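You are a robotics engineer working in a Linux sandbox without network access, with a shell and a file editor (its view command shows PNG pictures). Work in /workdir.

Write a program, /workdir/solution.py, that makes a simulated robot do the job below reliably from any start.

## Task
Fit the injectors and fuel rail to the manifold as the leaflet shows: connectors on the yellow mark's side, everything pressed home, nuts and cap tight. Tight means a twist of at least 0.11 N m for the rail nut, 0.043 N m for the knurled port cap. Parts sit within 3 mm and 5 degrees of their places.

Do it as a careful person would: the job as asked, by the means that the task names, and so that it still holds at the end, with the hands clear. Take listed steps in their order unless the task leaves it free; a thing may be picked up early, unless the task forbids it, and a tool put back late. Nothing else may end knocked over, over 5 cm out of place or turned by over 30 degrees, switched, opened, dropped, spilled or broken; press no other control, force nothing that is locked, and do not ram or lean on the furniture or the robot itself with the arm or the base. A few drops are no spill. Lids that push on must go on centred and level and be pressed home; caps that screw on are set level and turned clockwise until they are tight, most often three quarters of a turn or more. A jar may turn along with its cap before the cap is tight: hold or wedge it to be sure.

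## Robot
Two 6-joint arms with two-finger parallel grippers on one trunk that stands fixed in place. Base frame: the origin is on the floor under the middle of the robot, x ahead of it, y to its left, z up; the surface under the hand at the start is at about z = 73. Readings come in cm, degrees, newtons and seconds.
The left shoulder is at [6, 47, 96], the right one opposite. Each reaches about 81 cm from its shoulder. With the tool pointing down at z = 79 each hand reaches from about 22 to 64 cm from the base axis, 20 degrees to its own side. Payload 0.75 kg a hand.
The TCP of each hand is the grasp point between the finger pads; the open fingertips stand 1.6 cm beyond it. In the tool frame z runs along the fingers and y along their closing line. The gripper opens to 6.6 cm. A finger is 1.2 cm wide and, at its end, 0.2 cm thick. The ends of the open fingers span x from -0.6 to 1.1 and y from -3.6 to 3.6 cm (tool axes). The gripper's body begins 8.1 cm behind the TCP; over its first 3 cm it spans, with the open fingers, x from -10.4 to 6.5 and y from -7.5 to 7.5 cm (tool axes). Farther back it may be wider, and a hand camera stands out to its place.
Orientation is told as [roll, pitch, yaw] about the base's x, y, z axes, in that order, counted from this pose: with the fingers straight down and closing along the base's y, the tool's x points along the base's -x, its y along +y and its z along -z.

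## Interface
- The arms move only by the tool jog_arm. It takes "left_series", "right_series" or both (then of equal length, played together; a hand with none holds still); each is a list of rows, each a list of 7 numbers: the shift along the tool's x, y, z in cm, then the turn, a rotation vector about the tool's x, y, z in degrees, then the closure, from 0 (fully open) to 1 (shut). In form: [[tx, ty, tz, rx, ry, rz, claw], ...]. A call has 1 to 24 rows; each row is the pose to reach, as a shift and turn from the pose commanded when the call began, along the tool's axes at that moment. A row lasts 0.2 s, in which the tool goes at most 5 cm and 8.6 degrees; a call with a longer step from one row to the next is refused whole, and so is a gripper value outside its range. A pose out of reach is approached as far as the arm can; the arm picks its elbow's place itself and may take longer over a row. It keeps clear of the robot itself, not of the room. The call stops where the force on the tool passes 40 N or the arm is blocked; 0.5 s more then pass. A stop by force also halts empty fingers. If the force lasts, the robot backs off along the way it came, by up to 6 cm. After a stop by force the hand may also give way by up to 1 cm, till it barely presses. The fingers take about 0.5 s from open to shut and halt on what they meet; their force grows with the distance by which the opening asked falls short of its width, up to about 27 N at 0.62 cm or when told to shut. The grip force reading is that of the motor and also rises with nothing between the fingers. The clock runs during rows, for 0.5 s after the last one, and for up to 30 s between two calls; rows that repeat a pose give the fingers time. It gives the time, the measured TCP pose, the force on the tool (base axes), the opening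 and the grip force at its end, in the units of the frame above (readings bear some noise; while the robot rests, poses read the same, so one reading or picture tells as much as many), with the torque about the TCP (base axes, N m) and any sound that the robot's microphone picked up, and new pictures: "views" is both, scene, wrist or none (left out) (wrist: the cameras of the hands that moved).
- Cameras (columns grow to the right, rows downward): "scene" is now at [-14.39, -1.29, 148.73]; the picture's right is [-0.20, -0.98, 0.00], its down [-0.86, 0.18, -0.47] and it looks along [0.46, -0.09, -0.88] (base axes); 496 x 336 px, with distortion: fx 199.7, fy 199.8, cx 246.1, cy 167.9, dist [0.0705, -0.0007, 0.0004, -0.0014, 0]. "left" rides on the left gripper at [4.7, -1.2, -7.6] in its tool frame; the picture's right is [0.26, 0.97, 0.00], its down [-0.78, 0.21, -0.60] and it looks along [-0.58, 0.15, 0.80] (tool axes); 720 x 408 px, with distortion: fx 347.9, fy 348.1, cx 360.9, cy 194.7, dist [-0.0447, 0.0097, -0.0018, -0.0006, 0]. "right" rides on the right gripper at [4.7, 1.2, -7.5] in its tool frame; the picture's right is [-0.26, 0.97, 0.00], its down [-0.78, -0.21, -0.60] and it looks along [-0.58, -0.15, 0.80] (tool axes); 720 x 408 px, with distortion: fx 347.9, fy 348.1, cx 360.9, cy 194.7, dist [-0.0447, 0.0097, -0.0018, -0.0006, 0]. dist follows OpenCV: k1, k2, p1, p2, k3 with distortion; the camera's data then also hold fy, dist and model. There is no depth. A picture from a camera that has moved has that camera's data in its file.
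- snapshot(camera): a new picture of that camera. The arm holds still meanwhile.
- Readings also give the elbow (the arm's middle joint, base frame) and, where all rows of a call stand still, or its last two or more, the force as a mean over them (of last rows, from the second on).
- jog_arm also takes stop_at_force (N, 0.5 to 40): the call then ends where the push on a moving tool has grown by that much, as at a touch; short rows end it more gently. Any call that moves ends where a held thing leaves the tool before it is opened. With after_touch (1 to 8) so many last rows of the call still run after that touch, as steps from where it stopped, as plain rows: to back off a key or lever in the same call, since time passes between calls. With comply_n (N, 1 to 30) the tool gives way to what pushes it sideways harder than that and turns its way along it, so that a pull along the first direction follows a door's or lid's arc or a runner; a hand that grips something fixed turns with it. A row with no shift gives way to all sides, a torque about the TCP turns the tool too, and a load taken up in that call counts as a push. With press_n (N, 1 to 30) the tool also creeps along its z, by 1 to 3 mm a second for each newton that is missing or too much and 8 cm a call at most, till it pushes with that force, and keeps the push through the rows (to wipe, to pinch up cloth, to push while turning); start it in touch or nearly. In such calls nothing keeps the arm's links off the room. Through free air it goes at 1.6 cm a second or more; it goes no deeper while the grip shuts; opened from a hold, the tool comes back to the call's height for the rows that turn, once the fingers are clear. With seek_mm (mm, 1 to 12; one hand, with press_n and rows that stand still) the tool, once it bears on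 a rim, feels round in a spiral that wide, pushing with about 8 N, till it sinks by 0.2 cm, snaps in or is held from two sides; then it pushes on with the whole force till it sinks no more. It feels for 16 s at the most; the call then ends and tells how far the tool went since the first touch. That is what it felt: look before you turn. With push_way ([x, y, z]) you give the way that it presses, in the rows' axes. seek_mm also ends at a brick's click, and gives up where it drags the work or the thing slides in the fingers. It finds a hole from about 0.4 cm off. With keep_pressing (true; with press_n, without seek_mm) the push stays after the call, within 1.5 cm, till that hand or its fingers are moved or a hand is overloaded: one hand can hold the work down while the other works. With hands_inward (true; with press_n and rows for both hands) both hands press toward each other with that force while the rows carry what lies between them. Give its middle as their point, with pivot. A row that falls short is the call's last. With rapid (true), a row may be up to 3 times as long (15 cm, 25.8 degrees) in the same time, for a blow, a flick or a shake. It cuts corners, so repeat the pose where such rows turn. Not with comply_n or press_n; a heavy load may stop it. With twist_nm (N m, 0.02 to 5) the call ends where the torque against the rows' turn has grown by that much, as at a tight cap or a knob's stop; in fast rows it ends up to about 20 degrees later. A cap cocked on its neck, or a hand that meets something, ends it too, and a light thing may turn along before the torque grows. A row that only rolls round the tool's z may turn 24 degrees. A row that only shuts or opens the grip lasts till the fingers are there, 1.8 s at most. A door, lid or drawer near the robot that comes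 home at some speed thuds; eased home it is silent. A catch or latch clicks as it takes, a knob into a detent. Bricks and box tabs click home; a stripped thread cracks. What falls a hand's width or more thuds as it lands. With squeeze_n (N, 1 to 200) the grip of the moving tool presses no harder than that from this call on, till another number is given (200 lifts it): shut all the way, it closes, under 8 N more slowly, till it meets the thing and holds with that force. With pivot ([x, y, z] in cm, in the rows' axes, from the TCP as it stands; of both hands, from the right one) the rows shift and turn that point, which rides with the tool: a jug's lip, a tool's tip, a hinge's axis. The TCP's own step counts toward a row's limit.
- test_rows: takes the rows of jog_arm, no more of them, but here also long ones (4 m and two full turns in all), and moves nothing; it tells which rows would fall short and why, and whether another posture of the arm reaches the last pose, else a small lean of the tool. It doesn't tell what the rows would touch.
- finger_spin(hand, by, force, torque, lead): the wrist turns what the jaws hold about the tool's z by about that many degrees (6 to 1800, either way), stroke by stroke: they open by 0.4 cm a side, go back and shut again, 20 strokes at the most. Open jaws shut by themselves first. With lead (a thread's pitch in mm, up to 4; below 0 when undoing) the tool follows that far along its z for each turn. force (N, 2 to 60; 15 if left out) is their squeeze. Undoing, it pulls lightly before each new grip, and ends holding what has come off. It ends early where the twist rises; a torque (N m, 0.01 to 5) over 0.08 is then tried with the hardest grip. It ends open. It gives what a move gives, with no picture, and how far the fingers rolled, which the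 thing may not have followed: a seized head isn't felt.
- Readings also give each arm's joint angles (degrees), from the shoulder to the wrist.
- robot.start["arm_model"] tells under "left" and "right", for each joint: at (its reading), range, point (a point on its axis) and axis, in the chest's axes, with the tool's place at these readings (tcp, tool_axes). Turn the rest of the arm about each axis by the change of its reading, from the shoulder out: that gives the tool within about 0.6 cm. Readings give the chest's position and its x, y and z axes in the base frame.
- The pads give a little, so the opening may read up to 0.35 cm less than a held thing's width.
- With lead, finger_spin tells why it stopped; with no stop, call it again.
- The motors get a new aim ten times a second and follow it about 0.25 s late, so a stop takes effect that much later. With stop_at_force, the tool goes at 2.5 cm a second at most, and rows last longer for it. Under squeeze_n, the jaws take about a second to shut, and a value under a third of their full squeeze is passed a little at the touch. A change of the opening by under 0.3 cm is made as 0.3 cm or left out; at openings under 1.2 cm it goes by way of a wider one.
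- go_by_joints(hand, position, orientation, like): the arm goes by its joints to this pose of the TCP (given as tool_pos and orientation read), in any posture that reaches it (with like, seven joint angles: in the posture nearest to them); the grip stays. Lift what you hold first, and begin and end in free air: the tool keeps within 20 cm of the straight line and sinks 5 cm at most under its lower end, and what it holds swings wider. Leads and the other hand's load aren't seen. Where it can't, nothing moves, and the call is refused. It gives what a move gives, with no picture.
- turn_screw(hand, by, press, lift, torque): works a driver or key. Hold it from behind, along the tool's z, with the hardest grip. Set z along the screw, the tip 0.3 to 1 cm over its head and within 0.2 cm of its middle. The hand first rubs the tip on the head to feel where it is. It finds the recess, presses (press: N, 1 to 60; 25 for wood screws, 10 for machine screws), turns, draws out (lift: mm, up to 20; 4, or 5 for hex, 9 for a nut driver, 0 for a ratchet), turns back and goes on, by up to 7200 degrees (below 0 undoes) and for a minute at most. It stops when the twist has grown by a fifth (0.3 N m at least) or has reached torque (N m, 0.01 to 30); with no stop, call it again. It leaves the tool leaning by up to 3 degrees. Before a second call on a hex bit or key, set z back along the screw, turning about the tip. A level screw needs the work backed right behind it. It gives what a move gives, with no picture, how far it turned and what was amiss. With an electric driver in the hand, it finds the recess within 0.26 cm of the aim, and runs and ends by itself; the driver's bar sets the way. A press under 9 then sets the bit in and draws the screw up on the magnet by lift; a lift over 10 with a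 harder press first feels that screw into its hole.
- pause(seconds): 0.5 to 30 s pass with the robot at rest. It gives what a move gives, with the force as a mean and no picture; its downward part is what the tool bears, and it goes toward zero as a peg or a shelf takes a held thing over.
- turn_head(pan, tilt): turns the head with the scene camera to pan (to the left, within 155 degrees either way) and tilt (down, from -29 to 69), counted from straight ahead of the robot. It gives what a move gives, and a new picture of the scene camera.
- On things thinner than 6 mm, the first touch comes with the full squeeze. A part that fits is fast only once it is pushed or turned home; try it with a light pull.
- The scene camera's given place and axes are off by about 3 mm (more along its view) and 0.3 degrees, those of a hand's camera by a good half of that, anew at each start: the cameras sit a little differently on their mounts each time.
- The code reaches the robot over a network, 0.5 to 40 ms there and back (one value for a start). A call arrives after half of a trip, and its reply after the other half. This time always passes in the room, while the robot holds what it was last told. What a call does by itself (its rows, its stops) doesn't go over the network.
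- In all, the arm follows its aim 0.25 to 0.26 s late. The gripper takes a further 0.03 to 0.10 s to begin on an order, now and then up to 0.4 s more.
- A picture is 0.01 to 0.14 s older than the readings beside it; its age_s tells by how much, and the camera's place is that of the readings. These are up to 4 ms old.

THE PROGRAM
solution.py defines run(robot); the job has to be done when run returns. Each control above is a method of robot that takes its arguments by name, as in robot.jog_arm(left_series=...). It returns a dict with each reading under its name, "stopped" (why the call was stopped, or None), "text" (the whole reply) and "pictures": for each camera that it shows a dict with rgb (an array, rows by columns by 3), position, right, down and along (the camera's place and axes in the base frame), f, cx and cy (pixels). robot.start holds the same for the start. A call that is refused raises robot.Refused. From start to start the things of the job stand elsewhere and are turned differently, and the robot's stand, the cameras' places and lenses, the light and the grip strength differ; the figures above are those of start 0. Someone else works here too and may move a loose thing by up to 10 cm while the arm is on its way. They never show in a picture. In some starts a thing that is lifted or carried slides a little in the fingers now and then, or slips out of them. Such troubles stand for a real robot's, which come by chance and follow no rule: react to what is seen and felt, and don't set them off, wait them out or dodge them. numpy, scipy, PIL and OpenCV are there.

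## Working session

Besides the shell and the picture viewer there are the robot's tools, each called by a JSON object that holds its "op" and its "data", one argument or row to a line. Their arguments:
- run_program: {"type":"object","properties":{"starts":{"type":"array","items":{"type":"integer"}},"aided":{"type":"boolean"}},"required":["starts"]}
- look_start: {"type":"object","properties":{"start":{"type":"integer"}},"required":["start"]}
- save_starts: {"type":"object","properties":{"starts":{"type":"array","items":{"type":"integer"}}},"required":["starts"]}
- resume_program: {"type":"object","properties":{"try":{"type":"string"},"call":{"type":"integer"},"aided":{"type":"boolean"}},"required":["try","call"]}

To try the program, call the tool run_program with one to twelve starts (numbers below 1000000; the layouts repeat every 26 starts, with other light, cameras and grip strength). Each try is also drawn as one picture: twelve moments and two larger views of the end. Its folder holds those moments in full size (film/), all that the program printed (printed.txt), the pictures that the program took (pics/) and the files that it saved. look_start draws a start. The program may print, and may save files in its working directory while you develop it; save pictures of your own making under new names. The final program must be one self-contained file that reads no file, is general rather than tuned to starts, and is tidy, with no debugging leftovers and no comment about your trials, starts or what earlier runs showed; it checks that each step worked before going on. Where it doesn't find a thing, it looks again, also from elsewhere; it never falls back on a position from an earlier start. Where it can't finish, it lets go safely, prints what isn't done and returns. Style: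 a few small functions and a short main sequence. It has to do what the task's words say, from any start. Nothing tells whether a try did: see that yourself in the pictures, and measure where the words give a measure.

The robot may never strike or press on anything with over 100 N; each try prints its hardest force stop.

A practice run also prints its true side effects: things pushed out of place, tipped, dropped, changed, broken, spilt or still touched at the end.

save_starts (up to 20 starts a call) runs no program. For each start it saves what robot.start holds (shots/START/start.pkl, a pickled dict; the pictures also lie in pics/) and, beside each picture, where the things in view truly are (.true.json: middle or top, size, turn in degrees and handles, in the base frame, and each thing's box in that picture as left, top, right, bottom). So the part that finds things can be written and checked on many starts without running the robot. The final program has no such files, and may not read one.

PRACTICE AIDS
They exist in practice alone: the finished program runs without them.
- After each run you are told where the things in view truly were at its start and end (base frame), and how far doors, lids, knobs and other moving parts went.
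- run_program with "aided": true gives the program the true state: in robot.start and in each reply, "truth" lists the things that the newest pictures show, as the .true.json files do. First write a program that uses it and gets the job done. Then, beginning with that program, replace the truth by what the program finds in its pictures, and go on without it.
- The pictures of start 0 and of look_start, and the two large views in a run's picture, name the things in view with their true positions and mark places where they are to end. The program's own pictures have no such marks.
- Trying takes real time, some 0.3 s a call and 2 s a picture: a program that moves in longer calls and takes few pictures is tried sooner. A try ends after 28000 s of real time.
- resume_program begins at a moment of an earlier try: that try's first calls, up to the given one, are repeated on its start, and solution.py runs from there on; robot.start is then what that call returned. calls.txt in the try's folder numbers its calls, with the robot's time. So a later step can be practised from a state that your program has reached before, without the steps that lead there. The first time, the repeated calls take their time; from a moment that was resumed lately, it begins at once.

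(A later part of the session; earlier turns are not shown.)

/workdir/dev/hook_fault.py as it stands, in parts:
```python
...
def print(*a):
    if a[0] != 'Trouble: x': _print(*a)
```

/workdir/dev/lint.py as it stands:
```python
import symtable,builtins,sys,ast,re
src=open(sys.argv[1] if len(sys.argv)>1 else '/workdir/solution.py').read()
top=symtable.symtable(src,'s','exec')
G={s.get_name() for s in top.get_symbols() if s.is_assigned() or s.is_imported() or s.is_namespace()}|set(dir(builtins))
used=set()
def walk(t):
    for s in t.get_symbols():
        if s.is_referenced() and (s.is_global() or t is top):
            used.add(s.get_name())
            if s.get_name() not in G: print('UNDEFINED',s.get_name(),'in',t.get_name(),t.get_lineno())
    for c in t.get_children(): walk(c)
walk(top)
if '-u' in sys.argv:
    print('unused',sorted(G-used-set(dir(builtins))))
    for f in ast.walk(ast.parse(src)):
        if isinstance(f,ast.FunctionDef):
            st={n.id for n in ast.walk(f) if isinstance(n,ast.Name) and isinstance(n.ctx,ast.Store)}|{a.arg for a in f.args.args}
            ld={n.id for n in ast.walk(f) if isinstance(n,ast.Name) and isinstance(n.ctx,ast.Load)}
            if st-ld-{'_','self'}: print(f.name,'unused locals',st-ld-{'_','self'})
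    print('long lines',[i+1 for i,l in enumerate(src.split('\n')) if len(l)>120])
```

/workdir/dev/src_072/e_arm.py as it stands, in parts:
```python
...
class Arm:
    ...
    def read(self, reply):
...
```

{"op": "run_program", "data": {
  "starts": [261,262,263,264,265,267,268,269,270,271,272,273]
}}

```text
start 261: the program ran to its end; ended at 2588 s after 1629 calls; force stops 0; side effects: none; picture: runs/072_start261/film.png
truly, at the start (base frame, cm): orange injector seal middle [31.7, 22.5, 73.5], turned -142.0 degrees; orange injector seal middle [37.0, 18.9, 73.5], turned -4.0 degrees; orange injector seal middle [62.6, 33.9, 73.5], turned 52.0 degrees; orange injector seal middle [43.2, 47.0, 73.5], turned 120.0 degrees; rail spacer middle [50.8, -35.3, 74.2], turned -143.0 degrees; rail spacer middle [31.6, -24.3, 74.2], turned 178.0 degrees; red fuel rail middle [35.0, -1.1, 75.3], turned 92.0 degrees; tested injector middle [39.2, 35.0, 73.9], turned -4.0 degrees; tested injector middle [62.7, 8.9, 73.9], turned 54.0 degrees; tested injector middle [68.9, 29.7, 73.9], turned -175.0 degrees; tested injector middle [62.7, 20.3, 73.9], turned 89.0 degrees; rail nut middle [45.5, -24.8, 73.5], turned 132.0 degrees; pressure regulator middle [45.2, 45.5, 75.1], turned 127.0 degrees; knurled port cap middle [45.9, -18.5, 73.8], turned 14.0 degrees; drilled board middle [53.0, 32.5, 74.2], turned -90.0 degrees
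truly, at the end (base frame, cm): orange injector seal middle [46.5, 4.0, 77.4], turned 142.0 degrees; orange injector seal middle [46.5, 12.0, 77.4], turned -77.0 degrees; rail spacer middle [50.7, 7.9, 83.3], turned 98.0 degrees; red fuel rail middle [48.6, 0.9, 84.2], turned -90.0 degrees; tested injector middle [45.5, 12.0, 79.6], turned -90.0 degrees; tested injector middle [45.5, 4.0, 79.6], turned -89.0 degrees; tested injector middle [45.5, -12.0, 79.6], turned -90.0 degrees; tested injector middle [45.5, -4.0, 79.6], turned -90.0 degrees; rail nut middle [50.7, 8.0, 85.5], turned 36.0 degrees; pressure regulator middle [46.4, -14.3, 87.7], turned 113.0 degrees; knurled port cap middle [46.5, 14.3, 86.3], turned 69.0 degrees
All parts are fitted.

start 262: the program ran to its end; ended at 2392 s after 1491 calls; force stops 0; side effects: none; picture: runs/072_start262/film.png
truly, at the start (base frame, cm): orange injector seal middle [31.0, 11.5, 73.5], turned -48.0 degrees; orange injector seal middle [62.4, 20.4, 73.5], turned -122.0 degrees; orange injector seal middle [72.8, 34.6, 73.5], turned -98.0 degrees; orange injector seal middle [43.1, 20.9, 73.5], turned 72.0 degrees; rail spacer middle [66.7, -27.3, 74.2], turned 27.0 degrees; rail spacer middle [45.1, -35.8, 74.2], turned -26.0 degrees; red fuel rail middle [38.4, -13.0, 75.3], turned -68.0 degrees; tested injector middle [36.2, 18.1, 73.9], turned -110.0 degrees; tested injector middle [43.4, 28.6, 73.9], turned 34.0 degrees; tested injector middle [62.1, 12.7, 73.9], turned 85.0 degrees; tested injector middle [40.5, 42.7, 73.9], turned -175.0 degrees; rail nut middle [61.3, -29.3, 73.5], turned 34.0 degrees; rail nut middle [33.4, -38.8, 73.5], turned 131.0 degrees; pressure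 regulator middle [62.1, -5.2, 75.1], turned -178.0 degrees; knurled port cap middle [38.5, -36.1, 73.8], turned 151.0 degrees; drilled board middle [53.0, 27.5, 74.2], turned -90.0 degrees
truly, at the end (base frame, cm): orange injector seal middle [46.5, -1.0, 77.3], turned 30.0 degrees; orange injector seal middle [46.5, 7.0, 77.3], turned 16.0 degrees; rail spacer middle [50.7, 2.9, 83.3], turned 62.0 degrees; red fuel rail middle [48.6, -4.1, 84.2], turned -90.0 degrees; tested injector middle [45.5, 7.0, 79.6], turned -90.0 degrees; tested injector middle [45.5, -9.0, 79.6], turned -91.0 degrees; tested injector middle [45.5, -1.0, 79.6], turned -91.0 degrees; tested injector middle [45.5, -17.0, 79.6], turned -91.0 degrees; rail nut middle [50.7, 3.0, 85.5], turned 128.0 degrees; pressure regulator middle [46.4, -19.3, 87.7], turned 157.0 degrees; knurled port cap middle [46.5, 9.3, 86.3], turned -115.0 degrees
All parts are fitted.

start 263: the program ran to its end; ended at 2616 s after 1652 calls; force stops 0; side effects: none; picture: runs/072_start263/film.png
truly, at the start (base frame, cm): orange injector seal middle [31.4, 4.4, 73.5], turned -171.0 degrees; orange injector seal middle [34.4, -4.7, 73.5], turned -1.0 degrees; orange injector seal middle [28.8, 28.5, 73.5], turned -100.0 degrees; orange injector seal middle [28.2, 12.1, 73.5], turned 79.0 degrees; rail spacer middle [33.8, -47.4, 74.2], turned -21.0 degrees; rail spacer middle [51.0, -40.5, 74.2], turned -138.0 degrees; red fuel rail middle [26.7, -15.4, 75.3], turned -95.0 degrees; tested injector middle [42.1, 24.1, 73.9], turned 134.0 degrees; tested injector middle [64.5, 33.3, 73.9], turned -85.0 degrees; tested injector middle [55.7, -13.2, 73.9], turned -7.0 degrees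; tested injector middle [53.4, 38.7, 73.9], turned -54.0 degrees; rail nut middle [37.8, -37.7, 73.5], turned 157.0 degrees; rail nut middle [34.7, -12.4, 73.5], turned 120.0 degrees; pressure regulator middle [56.5, -24.5, 75.1], turned 79.0 degrees; knurled port cap middle [27.7, -44.8, 73.8], turned -61.0 degrees; drilled board middle [48.0, 17.5, 74.2], turned -90.0 degrees
truly, at the end (base frame, cm): orange injector seal middle [41.5, -27.0, 77.4], turned 131.0 degrees; orange injector seal middle [41.5, -19.0, 77.4], turned -90.0 degrees; red fuel rail middle [43.6, -14.1, 84.2], turned -90.0 degrees; tested injector middle [40.5, -11.0, 79.6], turned -90.0 degrees; tested injector middle [40.5, -19.0, 79.6], turned -91.0 degrees; tested injector middle [40.5, -3.0, 79.6], turned -90.0 degrees; tested injector middle [40.5, -27.0, 79.6], turned -90.0 degrees; pressure regulator middle [41.5, -29.3, 87.7], turned -180.0 degrees; knurled port cap middle [41.4, -0.7, 86.3], turned -177.0 degrees
All parts are fitted.

start 264: the program ran to its end; ended at 2707 s after 1738 calls; force stops 1, the hardest at 40 N; side effects: none; picture: runs/072_start264/film.png
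truly, at the start (base frame, cm): orange injector seal middle [70.4, 20.3, 73.5], turned -49.0 degrees; orange injector seal middle [28.3, 37.3, 73.5], turned -31.0 degrees; orange injector seal middle [56.1, 33.5, 73.5], turned -63.0 degrees; orange injector seal middle [36.9, 37.3, 73.5], turned 31.0 degrees; rail spacer middle [23.8, -17.1, 74.2], turned -42.0 degrees; rail spacer middle [28.4, -35.4, 74.2], turned 46.0 degrees; red fuel rail middle [30.4, 5.1, 75.3], turned 75.0 degrees; tested injector middle [40.3, 43.8, 73.9], turned -76.0 degrees; tested injector middle [55.0, 42.9, 73.9], turned 160.0 degrees; tested injector middle [36.4, 27.4, 73.9], turned -145.0 degrees; tested injector middle [47.6, 9.9, 74.7], turned 88.0 degrees; rail nut middle [41.2, -41.3, 73.5], turned -67.0 degrees; rail nut middle [28.4, -27.8, 73.5], turned -111.0 degrees; pressure regulator middle [43.4, 16.9, 75.1], turned 113.0 degrees; knurled port cap middle [34.6, -36.7, 73.8], turned -164.0 degrees; drilled board middle [48.8, 26.5, 74.2], turned -89.0 degrees
truly, at the end (base frame, cm): orange injector seal middle [41.5, -1.0, 77.3], turned -34.0 degrees; orange injector seal middle [41.5, 7.0, 77.4], turned -1.0 degrees; rail spacer middle [45.7, 3.0, 83.3], turned 120.0 degrees; red fuel rail middle [43.6, -4.1, 84.2], turned -90.0 degrees; tested injector middle [40.5, -9.0, 79.6], turned -90.0 degrees; tested injector middle [40.5, -17.0, 79.6], turned -90.0 degrees; tested injector middle [40.5, 7.0, 79.6], turned -90.0 degrees; tested injector middle [40.5, -1.0, 79.6], turned -91.0 degrees; rail nut middle [45.7, 3.0, 85.5], turned -82.0 degrees; pressure regulator middle [41.4, -19.3, 87.7], turned 149.0 degrees; knurled port cap middle [41.5, 9.3, 86.3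], turned 17.0 degrees
Trouble: the fingers missed the seal
Trouble: the left hand is held up
All parts are fitted.

start 265: the program ran to its end; ended at 3001 s after 1919 calls; force stops 0; side effects: none; picture: runs/072_start265/film.png
truly, at the start (base frame, cm): orange injector seal middle [42.4, 23.6, 73.5], turned 44.0 degrees; orange injector seal middle [71.9, 30.9, 73.5], turned 177.0 degrees; orange injector seal middle [54.3, 40.6, 73.5], turned 4.0 degrees; orange injector seal middle [51.3, 34.4, 73.5], turned 105.0 degrees; rail spacer middle [53.7, -25.3, 74.2], turned 88.0 degrees; rail spacer middle [72.1, -22.0, 74.2], turned 13.0 degrees; red fuel rail middle [43.2, -17.9, 75.3], turned -97.0 degrees; tested injector middle [46.3, 16.7, 73.9], turned -165.0 degrees; tested injector middle [45.8, 30.7, 73.9], turned 163.0 degrees; tested injector middle [56.6, 28.7, 73.9], turned -129.0 degrees; tested injector middle [44.3, 40.1, 73.9], turned -48.0 degrees; rail nut middle [62.7, -23.1, 73.5], turned -167.0 degrees; pressure regulator middle [67.9, 18.3, 75.1], turned 0.0 degrees; knurled port cap middle [67.8, -24.2, 73.8], turned -154.0 degrees
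truly, at the end (base frame, cm): orange injector seal middle [56.5, 12.0, 77.4], turned -97.0 degrees; red fuel rail middle [58.6, 0.9, 84.2], turned -90.0 degrees; tested injector middle [55.5, -4.0, 79.6], turned -91.0 degrees; tested injector middle [55.5, -12.0, 79.6], turned -90.0 degrees; tested injector middle [55.5, 4.0, 79.6], turned -90.0 degrees; tested injector middle [55.5, 12.0, 79.6], turned -89.0 degrees; rail nut middle [60.7, 8.0, 85.5], turned -83.0 degrees; pressure regulator middle [56.4, -14.3, 87.7], turned -158.0 degrees; knurled port cap middle [56.5, 14.3, 86.3], turned -75.0 degrees
Trouble: the right arm cannot reach that far
All parts are fitted.

start 267: the program ran to its end; ended at 2421 s after 1500 calls; force stops 1, the hardest at 40 N; side effects: none; picture: runs/072_start267/film.png
truly, at the start (base frame, cm): orange injector seal middle [32.2, -0.8, 73.5], turned 95.0 degrees; orange injector seal middle [56.5, 9.9, 73.5], turned 120.0 degrees; orange injector seal middle [37.9, 21.0, 73.5], turned 0.0 degrees; orange injector seal middle [32.6, 37.6, 73.5], turned 151.0 degrees; rail spacer middle [55.1, -13.7, 74.2], turned 51.0 degrees; rail spacer middle [49.9, -30.9, 74.2], turned -145.0 degrees; red fuel rail middle [30.5, -23.6, 75.3], turned -96.0 degrees; tested injector middle [43.5, 36.0, 73.9], turned -62.0 degrees; tested injector middle [62.9, 27.7, 73.9], turned -55.0 degrees; tested injector middle [30.1, 10.9, 73.9], turned 115.0 degrees; tested injector middle [29.3, 25.3, 73.9], turned -39.0 degrees; rail nut middle [41.4, -50.2, 73.5], turned -33.0 degrees; pressure regulator middle [37.1, 33.3, 75.1], turned -100.0 degrees; knurled port cap middle [40.2, -28.9, 73.8], turned 23.0 degrees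; drilled board middle [48.0, 22.5, 74.2], turned -90.0 degrees
truly, at the end (base frame, cm): orange injector seal middle [41.5, 2.0, 77.4], turned 154.0 degrees; orange injector seal middle [41.5, -6.0, 77.4], turned 141.0 degrees; orange injector seal middle [41.5, -14.0, 77.3], turned -109.0 degrees; orange injector seal middle [41.5, -22.0, 77.4], turned -145.0 degrees; rail spacer middle [45.7, -2.1, 83.3], turned 78.0 degrees; rail spacer middle [45.7, -18.0, 83.3], turned 141.0 degrees; red fuel rail middle [43.6, -9.1, 84.2], turned -90.0 degrees; tested injector middle [40.5, -14.0, 79.6], turned -90.0 degrees; tested injector middle [40.5, -22.0, 79.6], turned -89.0 degrees; tested injector middle [40.5, 1.9, 79.6], turned -88.0 degrees; tested injector middle [40.5, -6.0, 79.6], turned -89.0 degrees; rail nut middle [45.7, -18.0, 85.5], turned -128.0 degrees; rail nut middle [45.7, -2.0, 85.5], turned 79.0 degrees; pressure regulator middle [41.4, -24.3, 87.7], turned 150.0 degrees; knurled port cap middle [41.5, 4.3, 86.3], turned 61.0 degrees
Trouble: the injector slipped from the fingers
All parts are fitted.

start 268: the program ran to its end; ended at 2532 s after 1647 calls; force stops 1, the hardest at 40 N; side effects: none; picture: runs/072_start268/film.png
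truly, at the start (base frame, cm): orange injector seal middle [34.2, 14.4, 73.5], turned 27.0 degrees; orange injector seal middle [45.6, 23.1, 73.5], turned 158.0 degrees; orange injector seal middle [25.2, 11.5, 73.5], turned -102.0 degrees; orange injector seal middle [58.7, 10.7, 73.5], turned 68.0 degrees; rail spacer middle [32.8, -37.1, 74.2], turned 31.0 degrees; rail spacer middle [31.1, -49.3, 74.2], turned -16.0 degrees; red fuel rail middle [27.1, -8.7, 75.3], turned 78.0 degrees; tested injector middle [63.6, -6.8, 73.9], turned -26.0 degrees; tested injector middle [39.0, -1.2, 73.9], turned 91.0 degrees; tested injector middle [58.3, -17.2, 73.9], turned -18.0 degrees; tested injector middle [55.7, -2.2, 73.9], turned 146.0 degrees; rail nut middle [27.6, -35.3, 73.5], turned 8.0 degrees; rail nut middle [26.9, -31.0, 73.5], turned 50.0 degrees; pressure regulator middle [53.2, 15.5, 75.1], turned 71.0 degrees; knurled port cap middle [38.0, -56.2, 73.8], turned 83.0 degrees; drilled board middle [48.0, 7.5, 74.2], turned -90.0 degrees
truly, at the end (base frame, cm): orange injector seal middle [41.5, -29.0, 77.3], turned 101.0 degrees; orange injector seal middle [41.5, -21.0, 77.4], turned -18.0 degrees; red fuel rail middle [43.6, -24.1, 84.2], turned -90.0 degrees; tested injector middle [40.5, -37.0, 79.6], turned -90.0 degrees; tested injector middle [40.5, -13.0, 79.6], turned -91.0 degrees; tested injector middle [40.5, -29.0, 79.6], turned -92.0 degrees; tested injector middle [40.5, -21.0, 79.6], turned -89.0 degrees; pressure regulator middle [41.5, -39.3, 87.7], turned -7.0 degrees; knurled port cap middle [41.5, -10.7, 86.3], turned 139.0 degrees
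Trouble: the injector slipped from the fingers
Trouble: the right arm was stopped: stopped in row 9 (right hand): the force on the tool passed its limit at 40 N (the readings are from after the stop); the commanded pose is now the measured one
All parts are fitted.

start 269: the program ran to its end; ended at 2904 s after 1852 calls; force stops 2, the hardest at 40 N; side effects: none; picture: runs/072_start269/film.png
truly, at the start (base frame, cm): orange injector seal middle [51.6, 14.1, 73.5], turned 138.0 degrees; orange injector seal middle [52.0, 19.0, 73.5], turned -12.0 degrees; orange injector seal middle [42.4, 11.5, 73.5], turned 117.0 degrees; orange injector seal middle [56.7, 14.3, 73.5], turned 55.0 degrees; rail spacer middle [48.4, -14.8, 74.2], turned -157.0 degrees; rail spacer middle [48.3, -44.2, 74.2], turned -6.0 degrees; red fuel rail middle [42.4, -10.7, 75.3], turned -90.0 degrees; tested injector middle [53.5, 8.1, 73.9], turned 71.0 degrees; tested injector middle [74.3, 27.3, 73.9], turned 146.0 degrees; tested injector middle [50.5, 25.3, 73.9], turned 83.0 degrees; tested injector middle [69.8, 36.1, 73.9], turned 162.0 degrees; rail nut middle [41.5, -38.3, 73.5], turned 122.0 degrees; rail nut middle [62.1, -37.3, 73.5], turned -53.0 degrees; pressure regulator middle [50.0, 37.6, 75.1], turned 168.0 degrees; knurled port cap middle [57.2, -27.9, 73.8], turned -130.0 degrees; drilled board middle [63.0, 22.5, 74.2], turned -90.0 degrees
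truly, at the end (base frame, cm): orange injector seal middle [56.5, 2.0, 77.4], turned 34.0 degrees; rail spacer middle [60.7, -2.0, 83.3], turned -121.0 degrees; red fuel rail middle [58.6, -9.1, 84.2], turned -90.0 degrees; tested injector middle [55.5, 2.0, 79.6], turned -88.0 degrees; tested injector middle [55.5, -14.0, 79.6], turned -91.0 degrees; tested injector middle [55.5, -22.0, 79.6], turned -89.0 degrees; rail nut middle [60.7, -2.0, 85.5], turned -5.0 degrees; pressure regulator middle [56.4, -24.3, 87.7], turned 160.0 degrees; knurled port cap middle [56.5, 4.3, 86.3], turned -76.0 degrees
Trouble: the right arm cannot reach that far
All parts are fitted.

start 270: the program ran to its end; ended at 2495 s after 1573 calls; force stops 0; side effects: none; picture: runs/072_start270/film.png
truly, at the start (base frame, cm): orange injector seal middle [46.1, 27.3, 73.5], turned -69.0 degrees; orange injector seal middle [35.3, 22.6, 73.5], turned -51.0 degrees; orange injector seal middle [31.0, 20.4, 73.5], turned 54.0 degrees; orange injector seal middle [45.6, 20.7, 73.5], turned 100.0 degrees; rail spacer middle [62.0, -21.4, 74.2], turned 111.0 degrees; rail spacer middle [54.2, -44.7, 74.2], turned -123.0 degrees; red fuel rail middle [39.1, -2.4, 75.3], turned -97.0 degrees; tested injector middle [66.0, 30.6, 73.9], turned -34.0 degrees; tested injector middle [35.7, 39.2, 73.9], turned 61.0 degrees; tested injector middle [57.6, 43.7, 73.9], turned 6.0 degrees; tested injector middle [61.3, 12.4, 73.9], turned -20.0 degrees; rail nut middle [34.3, -22.5, 73.5], turned 2.0 degrees; rail nut middle [43.3, -29.6, 73.5], turned 163.0 degrees; pressure regulator middle [45.2, 40.0, 75.1], turned 36.0 degrees; knurled port cap middle [30.9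, -16.8, 73.8], turned -121.0 degrees; drilled board middle [53.0, 27.5, 74.2], turned -90.0 degrees
truly, at the end (base frame, cm): orange injector seal middle [46.5, -17.0, 77.4], turned -171.0 degrees; orange injector seal middle [46.5, 7.0, 77.4], turned 153.0 degrees; red fuel rail middle [48.6, -4.1, 84.2], turned -90.0 degrees; tested injector middle [45.5, 7.0, 79.6], turned -89.0 degrees; tested injector middle [45.5, -9.0, 79.6], turned -90.0 degrees; tested injector middle [45.5, -17.0, 79.6], turned -90.0 degrees; tested injector middle [45.5, -1.0, 79.6], turned -90.0 degrees; rail nut middle [50.7, 3.0, 85.5], turned 114.0 degrees; pressure regulator middle [46.5, -19.3, 87.7], turned 179.0 degrees; knurled port cap middle [46.5, 9.3, 86.3], turned 4.0 degrees
Trouble: the right arm cannot reach that far
All parts are fitted.

start 271: the program ran to its end; ended at 2557 s after 1571 calls; force stops 0; side effects: none; picture: runs/072_start271/film.png
truly, at the start (base frame, cm): orange injector seal middle [36.3, 33.1, 73.5], turned 17.0 degrees; orange injector seal middle [57.1, 7.6, 73.5], turned -49.0 degrees; orange injector seal middle [57.2, -11.9, 73.5], turned 14.0 degrees; rail spacer middle [46.9, -40.5, 74.2], turned 128.0 degrees; rail spacer middle [63.1, -46.2, 74.2], turned 18.0 degrees; red fuel rail middle [29.7, -14.1, 75.3], turned -90.0 degrees; tested injector middle [37.1, 15.4, 73.9], turned -115.0 degrees; tested injector middle [54.8, 17.3, 73.9], turned 74.0 degrees; tested injector middle [27.7, 10.8, 73.9], turned 127.0 degrees; tested injector middle [55.1, 1.4, 74.1], turned 93.0 degrees; rail nut middle [23.5, -21.5, 73.5], turned 77.0 degrees; rail nut middle [31.8, -36.1, 73.5], turned 79.0 degrees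; pressure regulator middle [30.8, 8.1, 75.0], turned -18.0 degrees; knurled port cap middle [57.7, -35.8, 73.8], turned 52.0 degrees; drilled board middle [48.0, 17.5, 74.2], turned -90.0 degrees
truly, at the end (base frame, cm): orange injector seal middle [41.5, -27.1, 77.4], turned 83.0 degrees; orange injector seal middle [41.5, -19.1, 77.4], turned 100.0 degrees; orange injector seal middle [41.5, -3.0, 77.4], turned 27.0 degrees; red fuel rail middle [43.6, -14.1, 84.2], turned -90.0 degrees; tested injector middle [40.5, -3.0, 79.6], turned -90.0 degrees; tested injector middle [40.5, -19.0, 79.6], turned -90.0 degrees; tested injector middle [40.5, -11.0, 79.6], turned -90.0 degrees; tested injector middle [40.5, -27.0, 79.6], turned -91.0 degrees; pressure regulator middle [41.5, -29.3, 87.7], turned 80.0 degrees; knurled port cap middle [41.5, -0.7, 86.3], turned 130.0 degrees
Trouble: the fingers missed the injector
All parts are fitted.

start 272: the program ran to its end; ended at 2502 s after 1601 calls; force stops 0; side effects: none; picture: runs/072_start272/film.png
truly, at the start (base frame, cm): orange injector seal middle [26.8, -2.9, 73.5], turned 178.0 degrees; orange injector seal middle [31.5, 16.6, 73.5], turned -177.0 degrees; orange injector seal middle [66.0, 21.4, 73.5], turned -75.0 degrees; orange injector seal middle [35.9, 17.0, 73.5], turned -18.0 degrees; rail spacer middle [32.7, -58.4, 74.2], turned 179.0 degrees; rail spacer middle [38.7, -46.5, 74.2], turned -66.0 degrees; red fuel rail middle [29.6, -33.7, 75.3], turned -101.0 degrees; tested injector middle [26.2, 4.2, 73.9], turned 3.0 degrees; tested injector middle [42.5, 6.1, 73.9], turned -171.0 degrees; tested injector middle [32.1, -7.8, 73.9], turned -31.0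 degrees; tested injector middle [53.7, -5.2, 73.9], turned -129.0 degrees; rail nut middle [43.2, -42.9, 73.5], turned -159.0 degrees; rail nut middle [57.9, -25.5, 73.5], turned 84.0 degrees; pressure regulator middle [50.2, 22.9, 75.1], turned -180.0 degrees; knurled port cap middle [49.8, -56.3, 73.8], turned -130.0 degrees; drilled board middle [48.0, 7.5, 74.2], turned -90.0 degrees
truly, at the end (base frame, cm): orange injector seal middle [41.5, -13.0, 77.4], turned 27.0 degrees; orange injector seal middle [41.5, -21.0, 77.4], turned -133.0 degrees; red fuel rail middle [43.6, -24.2, 84.2], turned -90.0 degrees; tested injector middle [40.5, -37.0, 79.6], turned -92.0 degrees; tested injector middle [40.5, -29.0, 79.6], turned -90.0 degrees; tested injector middle [40.5, -13.0, 79.6], turned -90.0 degrees; tested injector middle [40.5, -21.0, 79.6], turned -90.0 degrees; pressure regulator middle [41.5, -39.4, 87.7], turned -180.0 degrees; knurled port cap middle [41.5, -10.8, 86.3], turned 9.0 degrees
Trouble: the injector is no longer where it was
All parts are fitted.

start 273: the program ran to its end; ended at 2893 s after 1927 calls; force stops 0; side effects: none; picture: runs/072_start273/film.png
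truly, at the start (base frame, cm): orange injector seal middle [55.3, 18.9, 73.5], turned 106.0 degrees; orange injector seal middle [27.4, 0.0, 73.5], turned 120.0 degrees; orange injector seal middle [54.1, 1.4, 73.5], turned 72.0 degrees; orange injector seal middle [29.7, 6.2, 73.5], turned -22.0 degrees; rail spacer middle [35.9, -22.2, 74.2], turned -13.0 degrees; rail spacer middle [30.0, -50.0, 74.2], turned 80.0 degrees; red fuel rail middle [29.7, -24.1, 75.3], turned -90.0 degrees; tested injector middle [41.2, 9.2, 74.1], turned -64.0 degrees; tested injector middle [46.4, -8.3, 74.5], turned 94.0 degrees; tested injector middle [55.0, 26.2, 73.9], turned 90.0 degrees; tested injector middle [37.5, 12.1, 73.8], turned 78.0 degrees; rail nut middle [23.6, -32.8, 73.5], turned 21.0 degrees; rail nut middle [54.9, -29.0, 73.5], turned 99.0 degrees; pressure regulator middle [37.1, -1.3, 75.1], turned 126.0 degrees; knurled port cap middle [35.3, -49.8, 73.8], turned -116.0 degrees; drilled board middle [48.0, 7.5, 74.2], turned -90.0 degrees
truly, at the end (base frame, cm): orange injector seal middle [41.5, -21.0, 77.3], turned 180.0 degrees; red fuel rail middle [43.6, -24.1, 84.2], turned -90.0 degrees; tested injector middle [40.5, -29.0, 79.6], turned -89.0 degrees; tested injector middle [40.5, -13.0, 79.6], turned -92.0 degrees; tested injector middle [40.5, -37.0, 79.6], turned -92.0 degrees; tested injector middle [40.5, -21.0, 79.6], turned -90.0 degrees; pressure regulator middle [41.4, -39.3, 87.7], turned 112.0 degrees
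Trouble: the injector slipped from the fingers
Trouble: the injector slipped from the fingers
Trouble: the injector slipped from the fingers
Trouble: the rail slipped from the fingers
Trouble: the regulator slipped from the fingers
Trouble: the right arm has no free way
All parts are fitted.
```

```bash
cd /workdir && cmp solution.py dev/final_072.py && echo SAME && python3 dev/lint.py; wc -l solution.py; ls runs | tail -15; cat dev/t145.py; cat dev/t148.py
```

```text
SAME
2093 solution.py
069_start251
070_start251
071_start251
072_start261
072_start262
072_start263
072_start264
072_start265
072_start267
072_start268
072_start269
072_start270
072_start271
072_start272
072_start273
# pictures of a final-build run that show a place
import glob,json,sys,cv2,numpy as np,os
d=sys.argv[1]; P=np.array(list(map(float,sys.argv[2:5]))); n=int(sys.argv[5]); R=float(sys.argv[6]) if len(sys.argv)>6 else 7
fs=sorted(glob.glob(f'/workdir/runs/{d}/pics/*.json'),key=lambda f:int(os.path.basename(f).split('_')[0]))
hits=[]
for f in fs:
    c=json.load(open(f)); r=P-c['position']; x,y,z=[r@c[k] for k in('right','down','along')]
    if z>3 and np.linalg.norm(r)<25 and abs(x/z)<0.45 and abs(y/z)<0.42: hits.append((f,360+348*x/z,195+348*y/z,z))
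print(len(hits),[os.path.basename(h[0]).split('_')[0] for h in hits])
hits=[hits[i] for i in np.unique(np.linspace(0,len(hits)-1,n).astype(int))] if n>0 else hits[n:]
ims=[]
for f,u,v,z in hits:
    im=cv2.imread(f[:-4]+'png'); s=160/(R*348/z)
    im=cv2.warpAffine(im,np.array([[s,0,160-s*u],[0,s,160-s*v]]),(320,320),flags=cv2.INTER_CUBIC)
    cv2.putText(im,os.path.basename(f)[:-5],(2,14),0,0.5,(0,255,255),1,cv2.LINE_AA); ims.append(im)
ims+=[0*ims[0]]*(-len(ims)%4)
cv2.imwrite('/workdir/v/o.jpg',np.vstack([np.hstack(ims[i:i+4]) for i in range(0,len(ims),4)]),[1,88])
import glob,sys,cv2,numpy as np,os
d=sys.argv[1]; a,b,n=map(int,sys.argv[2:5])
num=lambda f:int(os.path.basename(f).split('_')[0])
fs=[f for f in sorted(glob.glob(f'/workdir/runs/{d}/pics/*.png'),key=num) if a<=num(f)<=b]
fs=[fs[i] for i in np.unique(np.linspace(0,len(fs)-1,n).astype(int))]
ims=[]
for f in fs:
    im=cv2.resize(cv2.imread(f),(256,145),interpolation=cv2.INTER_AREA)
    cv2.putText(im,os.path.basename(f)[:-4],(2,14),0,0.5,(0,255,255),1,cv2.LINE_AA); ims.append(im)
ims+=[0*ims[0]]*(-len(ims)%6)
cv2.imwrite('/workdir/v/o.jpg',np.vstack([np.hstack(ims[i:i+6]) for i in range(0,len(ims),6)]),[1,85])
```

```bash
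cd /workdir && ls runs/072_start273 runs/072_start273/film | head -40; cat runs/072_start273/printed.txt
```

```text
runs/072_start273:
calls.txt
film
film.png
pics
printed.txt
solution.py

runs/072_start273/film:
00_0s.png
01_98s.png
02_287s.png
03_603s.png
04_813s.png
05_1143s.png
06_1466s.png
07_1714s.png
08_2018s.png
09_2382s.png
10_2608s.png
11_2893s.png
Trouble: the injector slipped from the fingers
Trouble: the injector slipped from the fingers
Trouble: the injector slipped from the fingers
Trouble: the rail slipped from the fingers
Trouble: the regulator slipped from the fingers
Trouble: the right arm has no free way
All parts are fitted.
```

View /workdir/runs/072_start273/film.png

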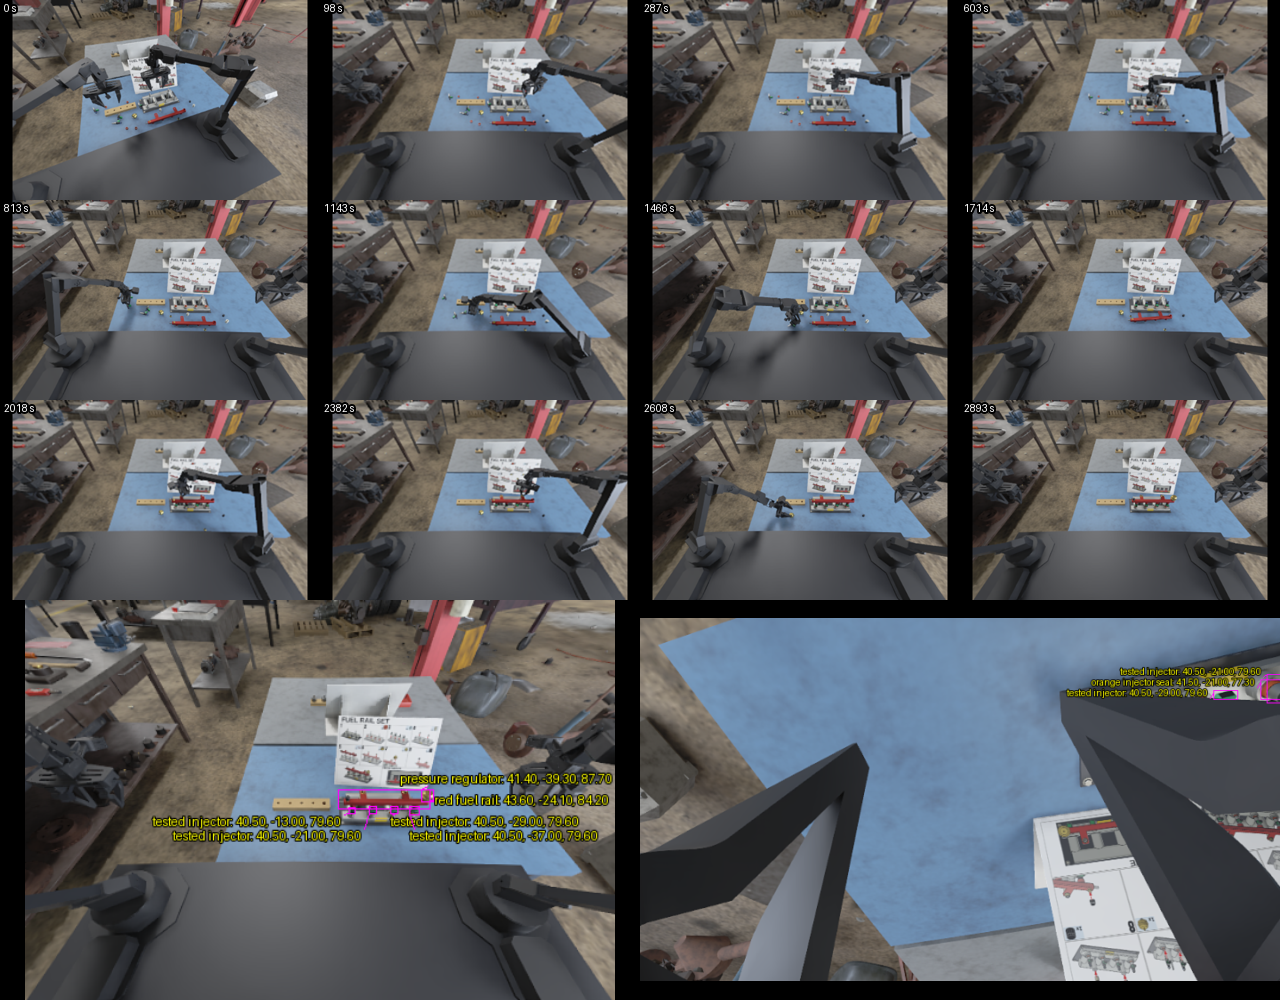

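```bash
cd /workdir && for s in 261 262 263 264 265 267 268 269 270 271 272 273; do echo == $s; tail -3 runs/072_start$s/calls.txt | cut -c1-200; ls runs/072_start$s/pics | tail -4 | tr '\n' ' '; echo; done
```

```text
== 261
1627 2584.1 s pause
1628 2584.1 s snapshot
1629 2587.6 s jog_arm
995_right.json 995_right.png 999_left.json 999_left.png 
== 262
1489 2388.1 s pause
1490 2388.2 s snapshot
1491 2392.0 s jog_arm
993_right.json 993_right.png 999_right.json 999_right.png 
== 263
1650 2607.3 s snapshot
1651 2611.8 s jog_arm
1652 2615.7 s jog_arm
991_right.json 991_right.png 997_right.json 997_right.png 
== 264
1736 2703.6 s pause
1737 2703.6 s snapshot
1738 2707.2 s jog_arm
992_right.json 992_right.png 995_right.json 995_right.png 
== 265
1917 2996.8 s pause
1918 2996.8 s snapshot
1919 3001.2 s jog_arm
992_right.json 992_right.png 998_right.json 998_right.png 
== 267
1498 2416.2 s pause
1499 2416.2 s snapshot
1500 2420.5 s jog_arm
974_right.json 974_right.png 991_right.json 991_right.png 
== 268
1645 2528.0 s pause
1646 2528.0 s snapshot
1647 2532.0 s jog_arm
994_right.json 994_right.png 997_right.json 997_right.png 
== 269
1850 2899.3 s pause
1851 2899.3 s snapshot
1852 2904.0 s jog_arm
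996_right.json 996_right.png 999_right.json 999_right.png 
== 270
1571 2490.1 s pause
1572 2490.2 s snapshot
1573 2494.6 s jog_arm
993_right.json 993_right.png 997_right.json 997_right.png 
== 271
1569 2548.2 s snapshot
1570 2552.7 s jog_arm
1571 2556.6 s jog_arm
996_right.json 996_right.png 999_right.json 999_right.png 
== 272
1599 2497.4 s pause
1600 2497.4 s snapshot
1601 2502.0 s jog_arm
994_scene.json 994_scene.png 997_right.json 997_right.png 
== 273
1925 2888.5 s pause
1926 2888.5 s snapshot
1927 2893.2 s jog_arm
994_right.json 994_right.png 998_right.json 998_right.png 
```

```bash
cd /workdir && cat > dev/t160.py <<'E'
import glob,sys,cv2,numpy as np,os
num=lambda f:int(os.path.basename(f).split('_')[0])
ims=[]
for s in sys.argv[2:]:
    fs=[f for f in sorted(glob.glob(f'/workdir/runs/{sys.argv[1]}_start{s}/pics/*.png'),key=num) if 'scene' not in f]
    for f in fs[-1:]:
        im=cv2.resize(cv2.imread(f),(540,306),interpolation=cv2.INTER_AREA)
        cv2.putText(im,s+' '+os.path.basename(f)[:-4],(2,14),0,0.5,(0,255,255),1,cv2.LINE_AA); ims.append(im)
ims+=[0*ims[0]]*(-len(ims)%3)
cv2.imwrite('/workdir/v/o.jpg',np.vstack([np.hstack(ims[i:i+3]) for i in range(0,len(ims),3)]),[1,88])
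E
python3 dev/t160.py 072 261 262 263 264 265 267 268 269 270 271 272 273; grep -n "^def run" -A45 solution.py
```

```text
2084:def run(robot):
2085-    bench, undone = Bench(robot), [step.kind.name for step in STEPS for _ in step.seats]
2086-    try:
2087-        for name in assemble(bench):
2088-            undone.remove(name)
2089-    except (Trouble, robot.Refused) as trouble:
2090-        print(f"Trouble: {trouble}")
2091-    if bench.busy:
2092-        leave(bench)
2093-    print("Not fitted: " + ", ".join(undone) if undone else "All parts are fitted.")
```

View /workdir/v/o.jpg

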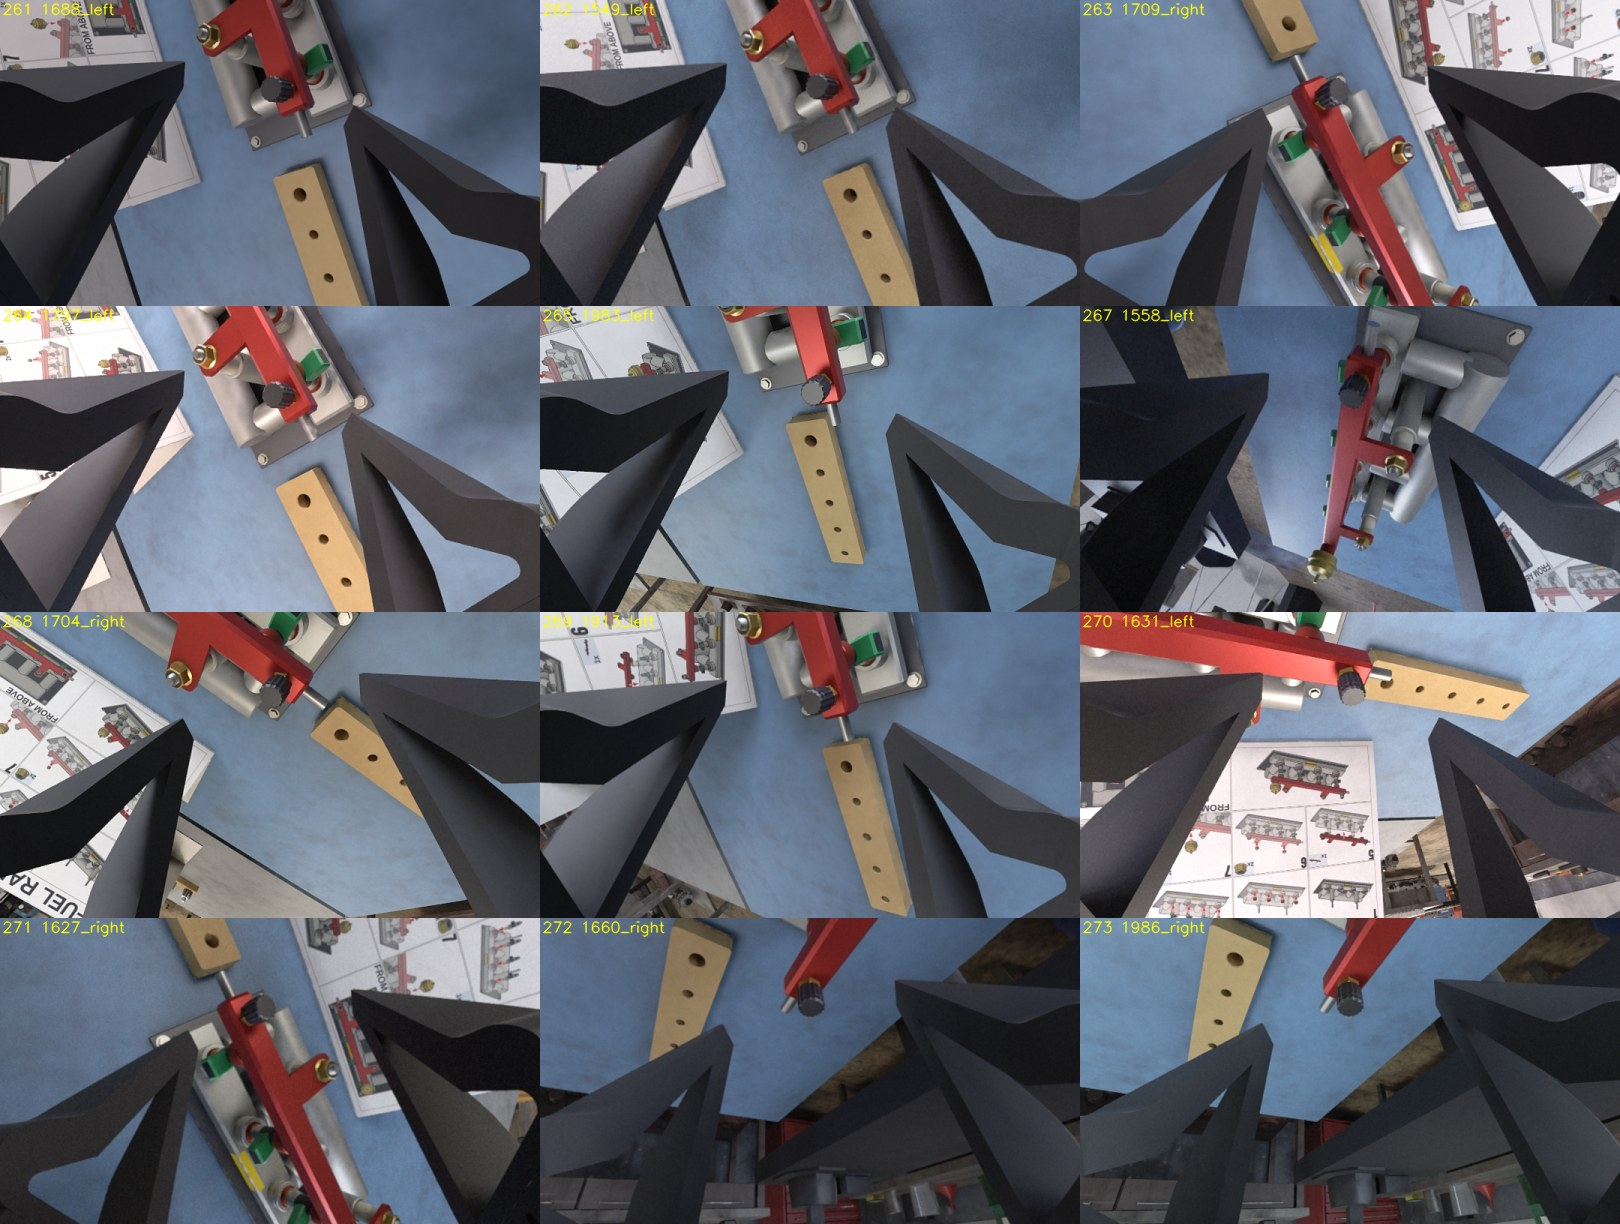

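```bash
cd /workdir && cat > dev/t161.py <<'E'
import glob,sys,cv2,json,numpy as np,os
num=lambda f:int(os.path.basename(f).split('_')[0])
ims=[]
for s in sys.argv[2:]:
    d=f'/workdir/runs/{sys.argv[1]}_start{s}/pics'
    fs=sorted(glob.glob(d+'/*.json'),key=num)
    f=[f for f in fs if 'scene' in f][-1]; c=json.load(open(f)); im=cv2.imread(f[:-4]+'png').astype(float)
    m=(im[...,2]>1.7*im[...,1]+10)&(im[...,2]>1.5*im[...,0])
    v,u=np.nonzero(m)
    F=c.get('f',c.get('fx',200))
    ray=np.outer((u-c.get('cx',247))/F,c['right'])+np.outer((v-c.get('cy',168))/F,c['down'])+np.array(c['along'])
    P=np.array(c['position'])+ray*((84.8-c['position'][2])/ray[:,2])[:,None]
    k=(P[:,0]>25)&(P[:,0]<55)&(abs(P[:,1])<48)
    mm=np.zeros(m.shape,np.uint8); mm[v[k],u[k]]=1
    n,lab=cv2.connectedComponents(mm); big=1+np.argmax(np.bincount(lab[lab>0])[1:]); k&=lab[v,u]==big
    x=np.median(P[k,0]); y=np.percentile(P[k,1],99.5)-15.3
    print(s,os.path.basename(f),round(x,1),round(y,1))
    for dy in (8,-8):
        Q=np.array([x+4.0,y+dy,85.5]); hits=[]
        for g in fs:
            if 'scene' in g: continue
            c=json.load(open(g)); r=Q-c['position']; a,b,z=[r@c[k] for k in('right','down','along')]
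            if z>3 and np.linalg.norm(r)<19 and abs(a/z)<0.4 and -0.45<b/z<0.3: hits.append((g,360+348*a/z,195+348*b/z,z))
        g,u0,v0,z=hits[-1]
        im=cv2.imread(g[:-4]+'png'); sc=130/(4.5*348/z)
        im=cv2.warpAffine(im,np.array([[sc,0,130-sc*u0],[0,sc,130-sc*v0]]),(260,260),flags=cv2.INTER_CUBIC)
        cv2.putText(im,f'{s} {dy:+d} '+os.path.basename(g)[:-5],(2,14),0,0.5,(0,255,255),1,cv2.LINE_AA); ims.append(im)
ims+=[0*ims[0]]*(-len(ims)%6)
cv2.imwrite('/workdir/v/o.jpg',np.vstack([np.hstack(ims[i:i+6]) for i in range(0,len(ims),6)]),[1,88])
E
python3 dev/t161.py 072 261 262 263 264 265 267 268 269 270 271 272 273
```

```text
261 1582_scene.json 46.2 -0.4
262 1444_scene.json 46.3 -5.0
263 1568_scene.json 41.0 -14.3
264 1676_scene.json 40.0 -5.1
265 1875_scene.json 54.6 -18.1Traceback (most recent call last):
  File "/workdir/dev/t161.py", line 24, in <module>
    g,u0,v0,z=hits[-1]
              ~~~~^^^^
IndexError: list index out of range
```

View /workdir/v/o.jpg

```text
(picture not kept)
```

```bash
cd /workdir && python3 - <<'E'
s=open('dev/t161.py').read()
a=s.index("    f=[f for f in fs if 'scene' in f][-1]"); b=s.index("    print(s,")
new='''    last=json.load(open([f for f in fs if 'scene' not in f][-1]))
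    best=None
    for f in [f for f in fs if 'scene' in f][-3:]:
        c=json.load(open(f)); im=cv2.imread(f[:-4]+'png').astype(float)
        m=(im[...,2]>1.5*im[...,1]+10)&(im[...,2]>1.3*im[...,0])
        v,u=np.nonzero(m)
        F=c.get('f',c.get('fx',200))
        ray=np.outer((u-c.get('cx',247))/F,c['right'])+np.outer((v-c.get('cy',168))/F,c['down'])+np.array(c['along'])
        P=np.array(c['position'])+ray*((84.8-c['position'][2])/ray[:,2])[:,None]
        k=(P[:,0]>30)&(P[:,0]<52)&(abs(P[:,1])<48)
        mm=np.zeros(m.shape,np.uint8); mm[v[k],u[k]]=1
        if not mm.any(): continue
        n,lab=cv2.connectedComponents(mm); big=1+np.argmax(np.bincount(lab[lab>0])[1:]); k&=lab[v,u]==big
        L=np.ptp(P[k,1])
        if best is None or L>best[0]: best=(L,np.median(P[k,0]),np.percentile(P[k,1],99.5)-15.3)
    L,x,y=best
'''
s=s[:a]+new+s[b:]
s=s.replace("round(y,1))","round(y,1),round(L,1))").replace("        g,u0,v0,z=hits[-1]","        if not hits: print('none'); ims.append(np.zeros((260,260,3),np.uint8)); continue\n        g,u0,v0,z=hits[-1]")
open('dev/t161.py','w').write(s)
E
python3 dev/t161.py 072 261 262 263 264 265 267 268 269 270 271 272 273
```

```text
261 1582_scene.json 46.2 -0.4 31.0
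262 1444_scene.json 46.3 -4.8 31.1
263 1568_scene.json 41.0 -14.3 31.5
264 1676_scene.json 40.0 -5.0 31.0Traceback (most recent call last):
  File "/workdir/dev/t161.py", line 22, in <module>
    L,x,y=best
    ^^^^^
TypeError: cannot unpack non-iterable NoneType object
```

```bash
cd /workdir && ls runs/072_start265/pics | grep scene.png | sort -n | tail -5; cat runs/072_start265/pics/1875_scene.json; python3 -c "
import cv2
im=cv2.imread('runs/072_start265/pics/1875_scene.png'); cv2.imwrite('v/o2.jpg',cv2.resize(im,None,fx=2,fy=2,interpolation=cv2.INTER_CUBIC))"
```

```text
1468_scene.png
1760_scene.png
1795_scene.png
1842_scene.png
1875_scene.png
{"position": [-12.99, 0.01, 150.21], "right": [0.0014, -1.0, 0.0], "down": [-0.7658, -0.0011, -0.6431], "along": [0.6431, 0.0009, -0.7658], "f": 192.6, "cx": 246.1, "cy": 167.9, "fy": 192.8, "dist": [0.0705, -0.0007, 0.0004, -0.0014, 0], "model": "radial", "age_s": 0.031}
```

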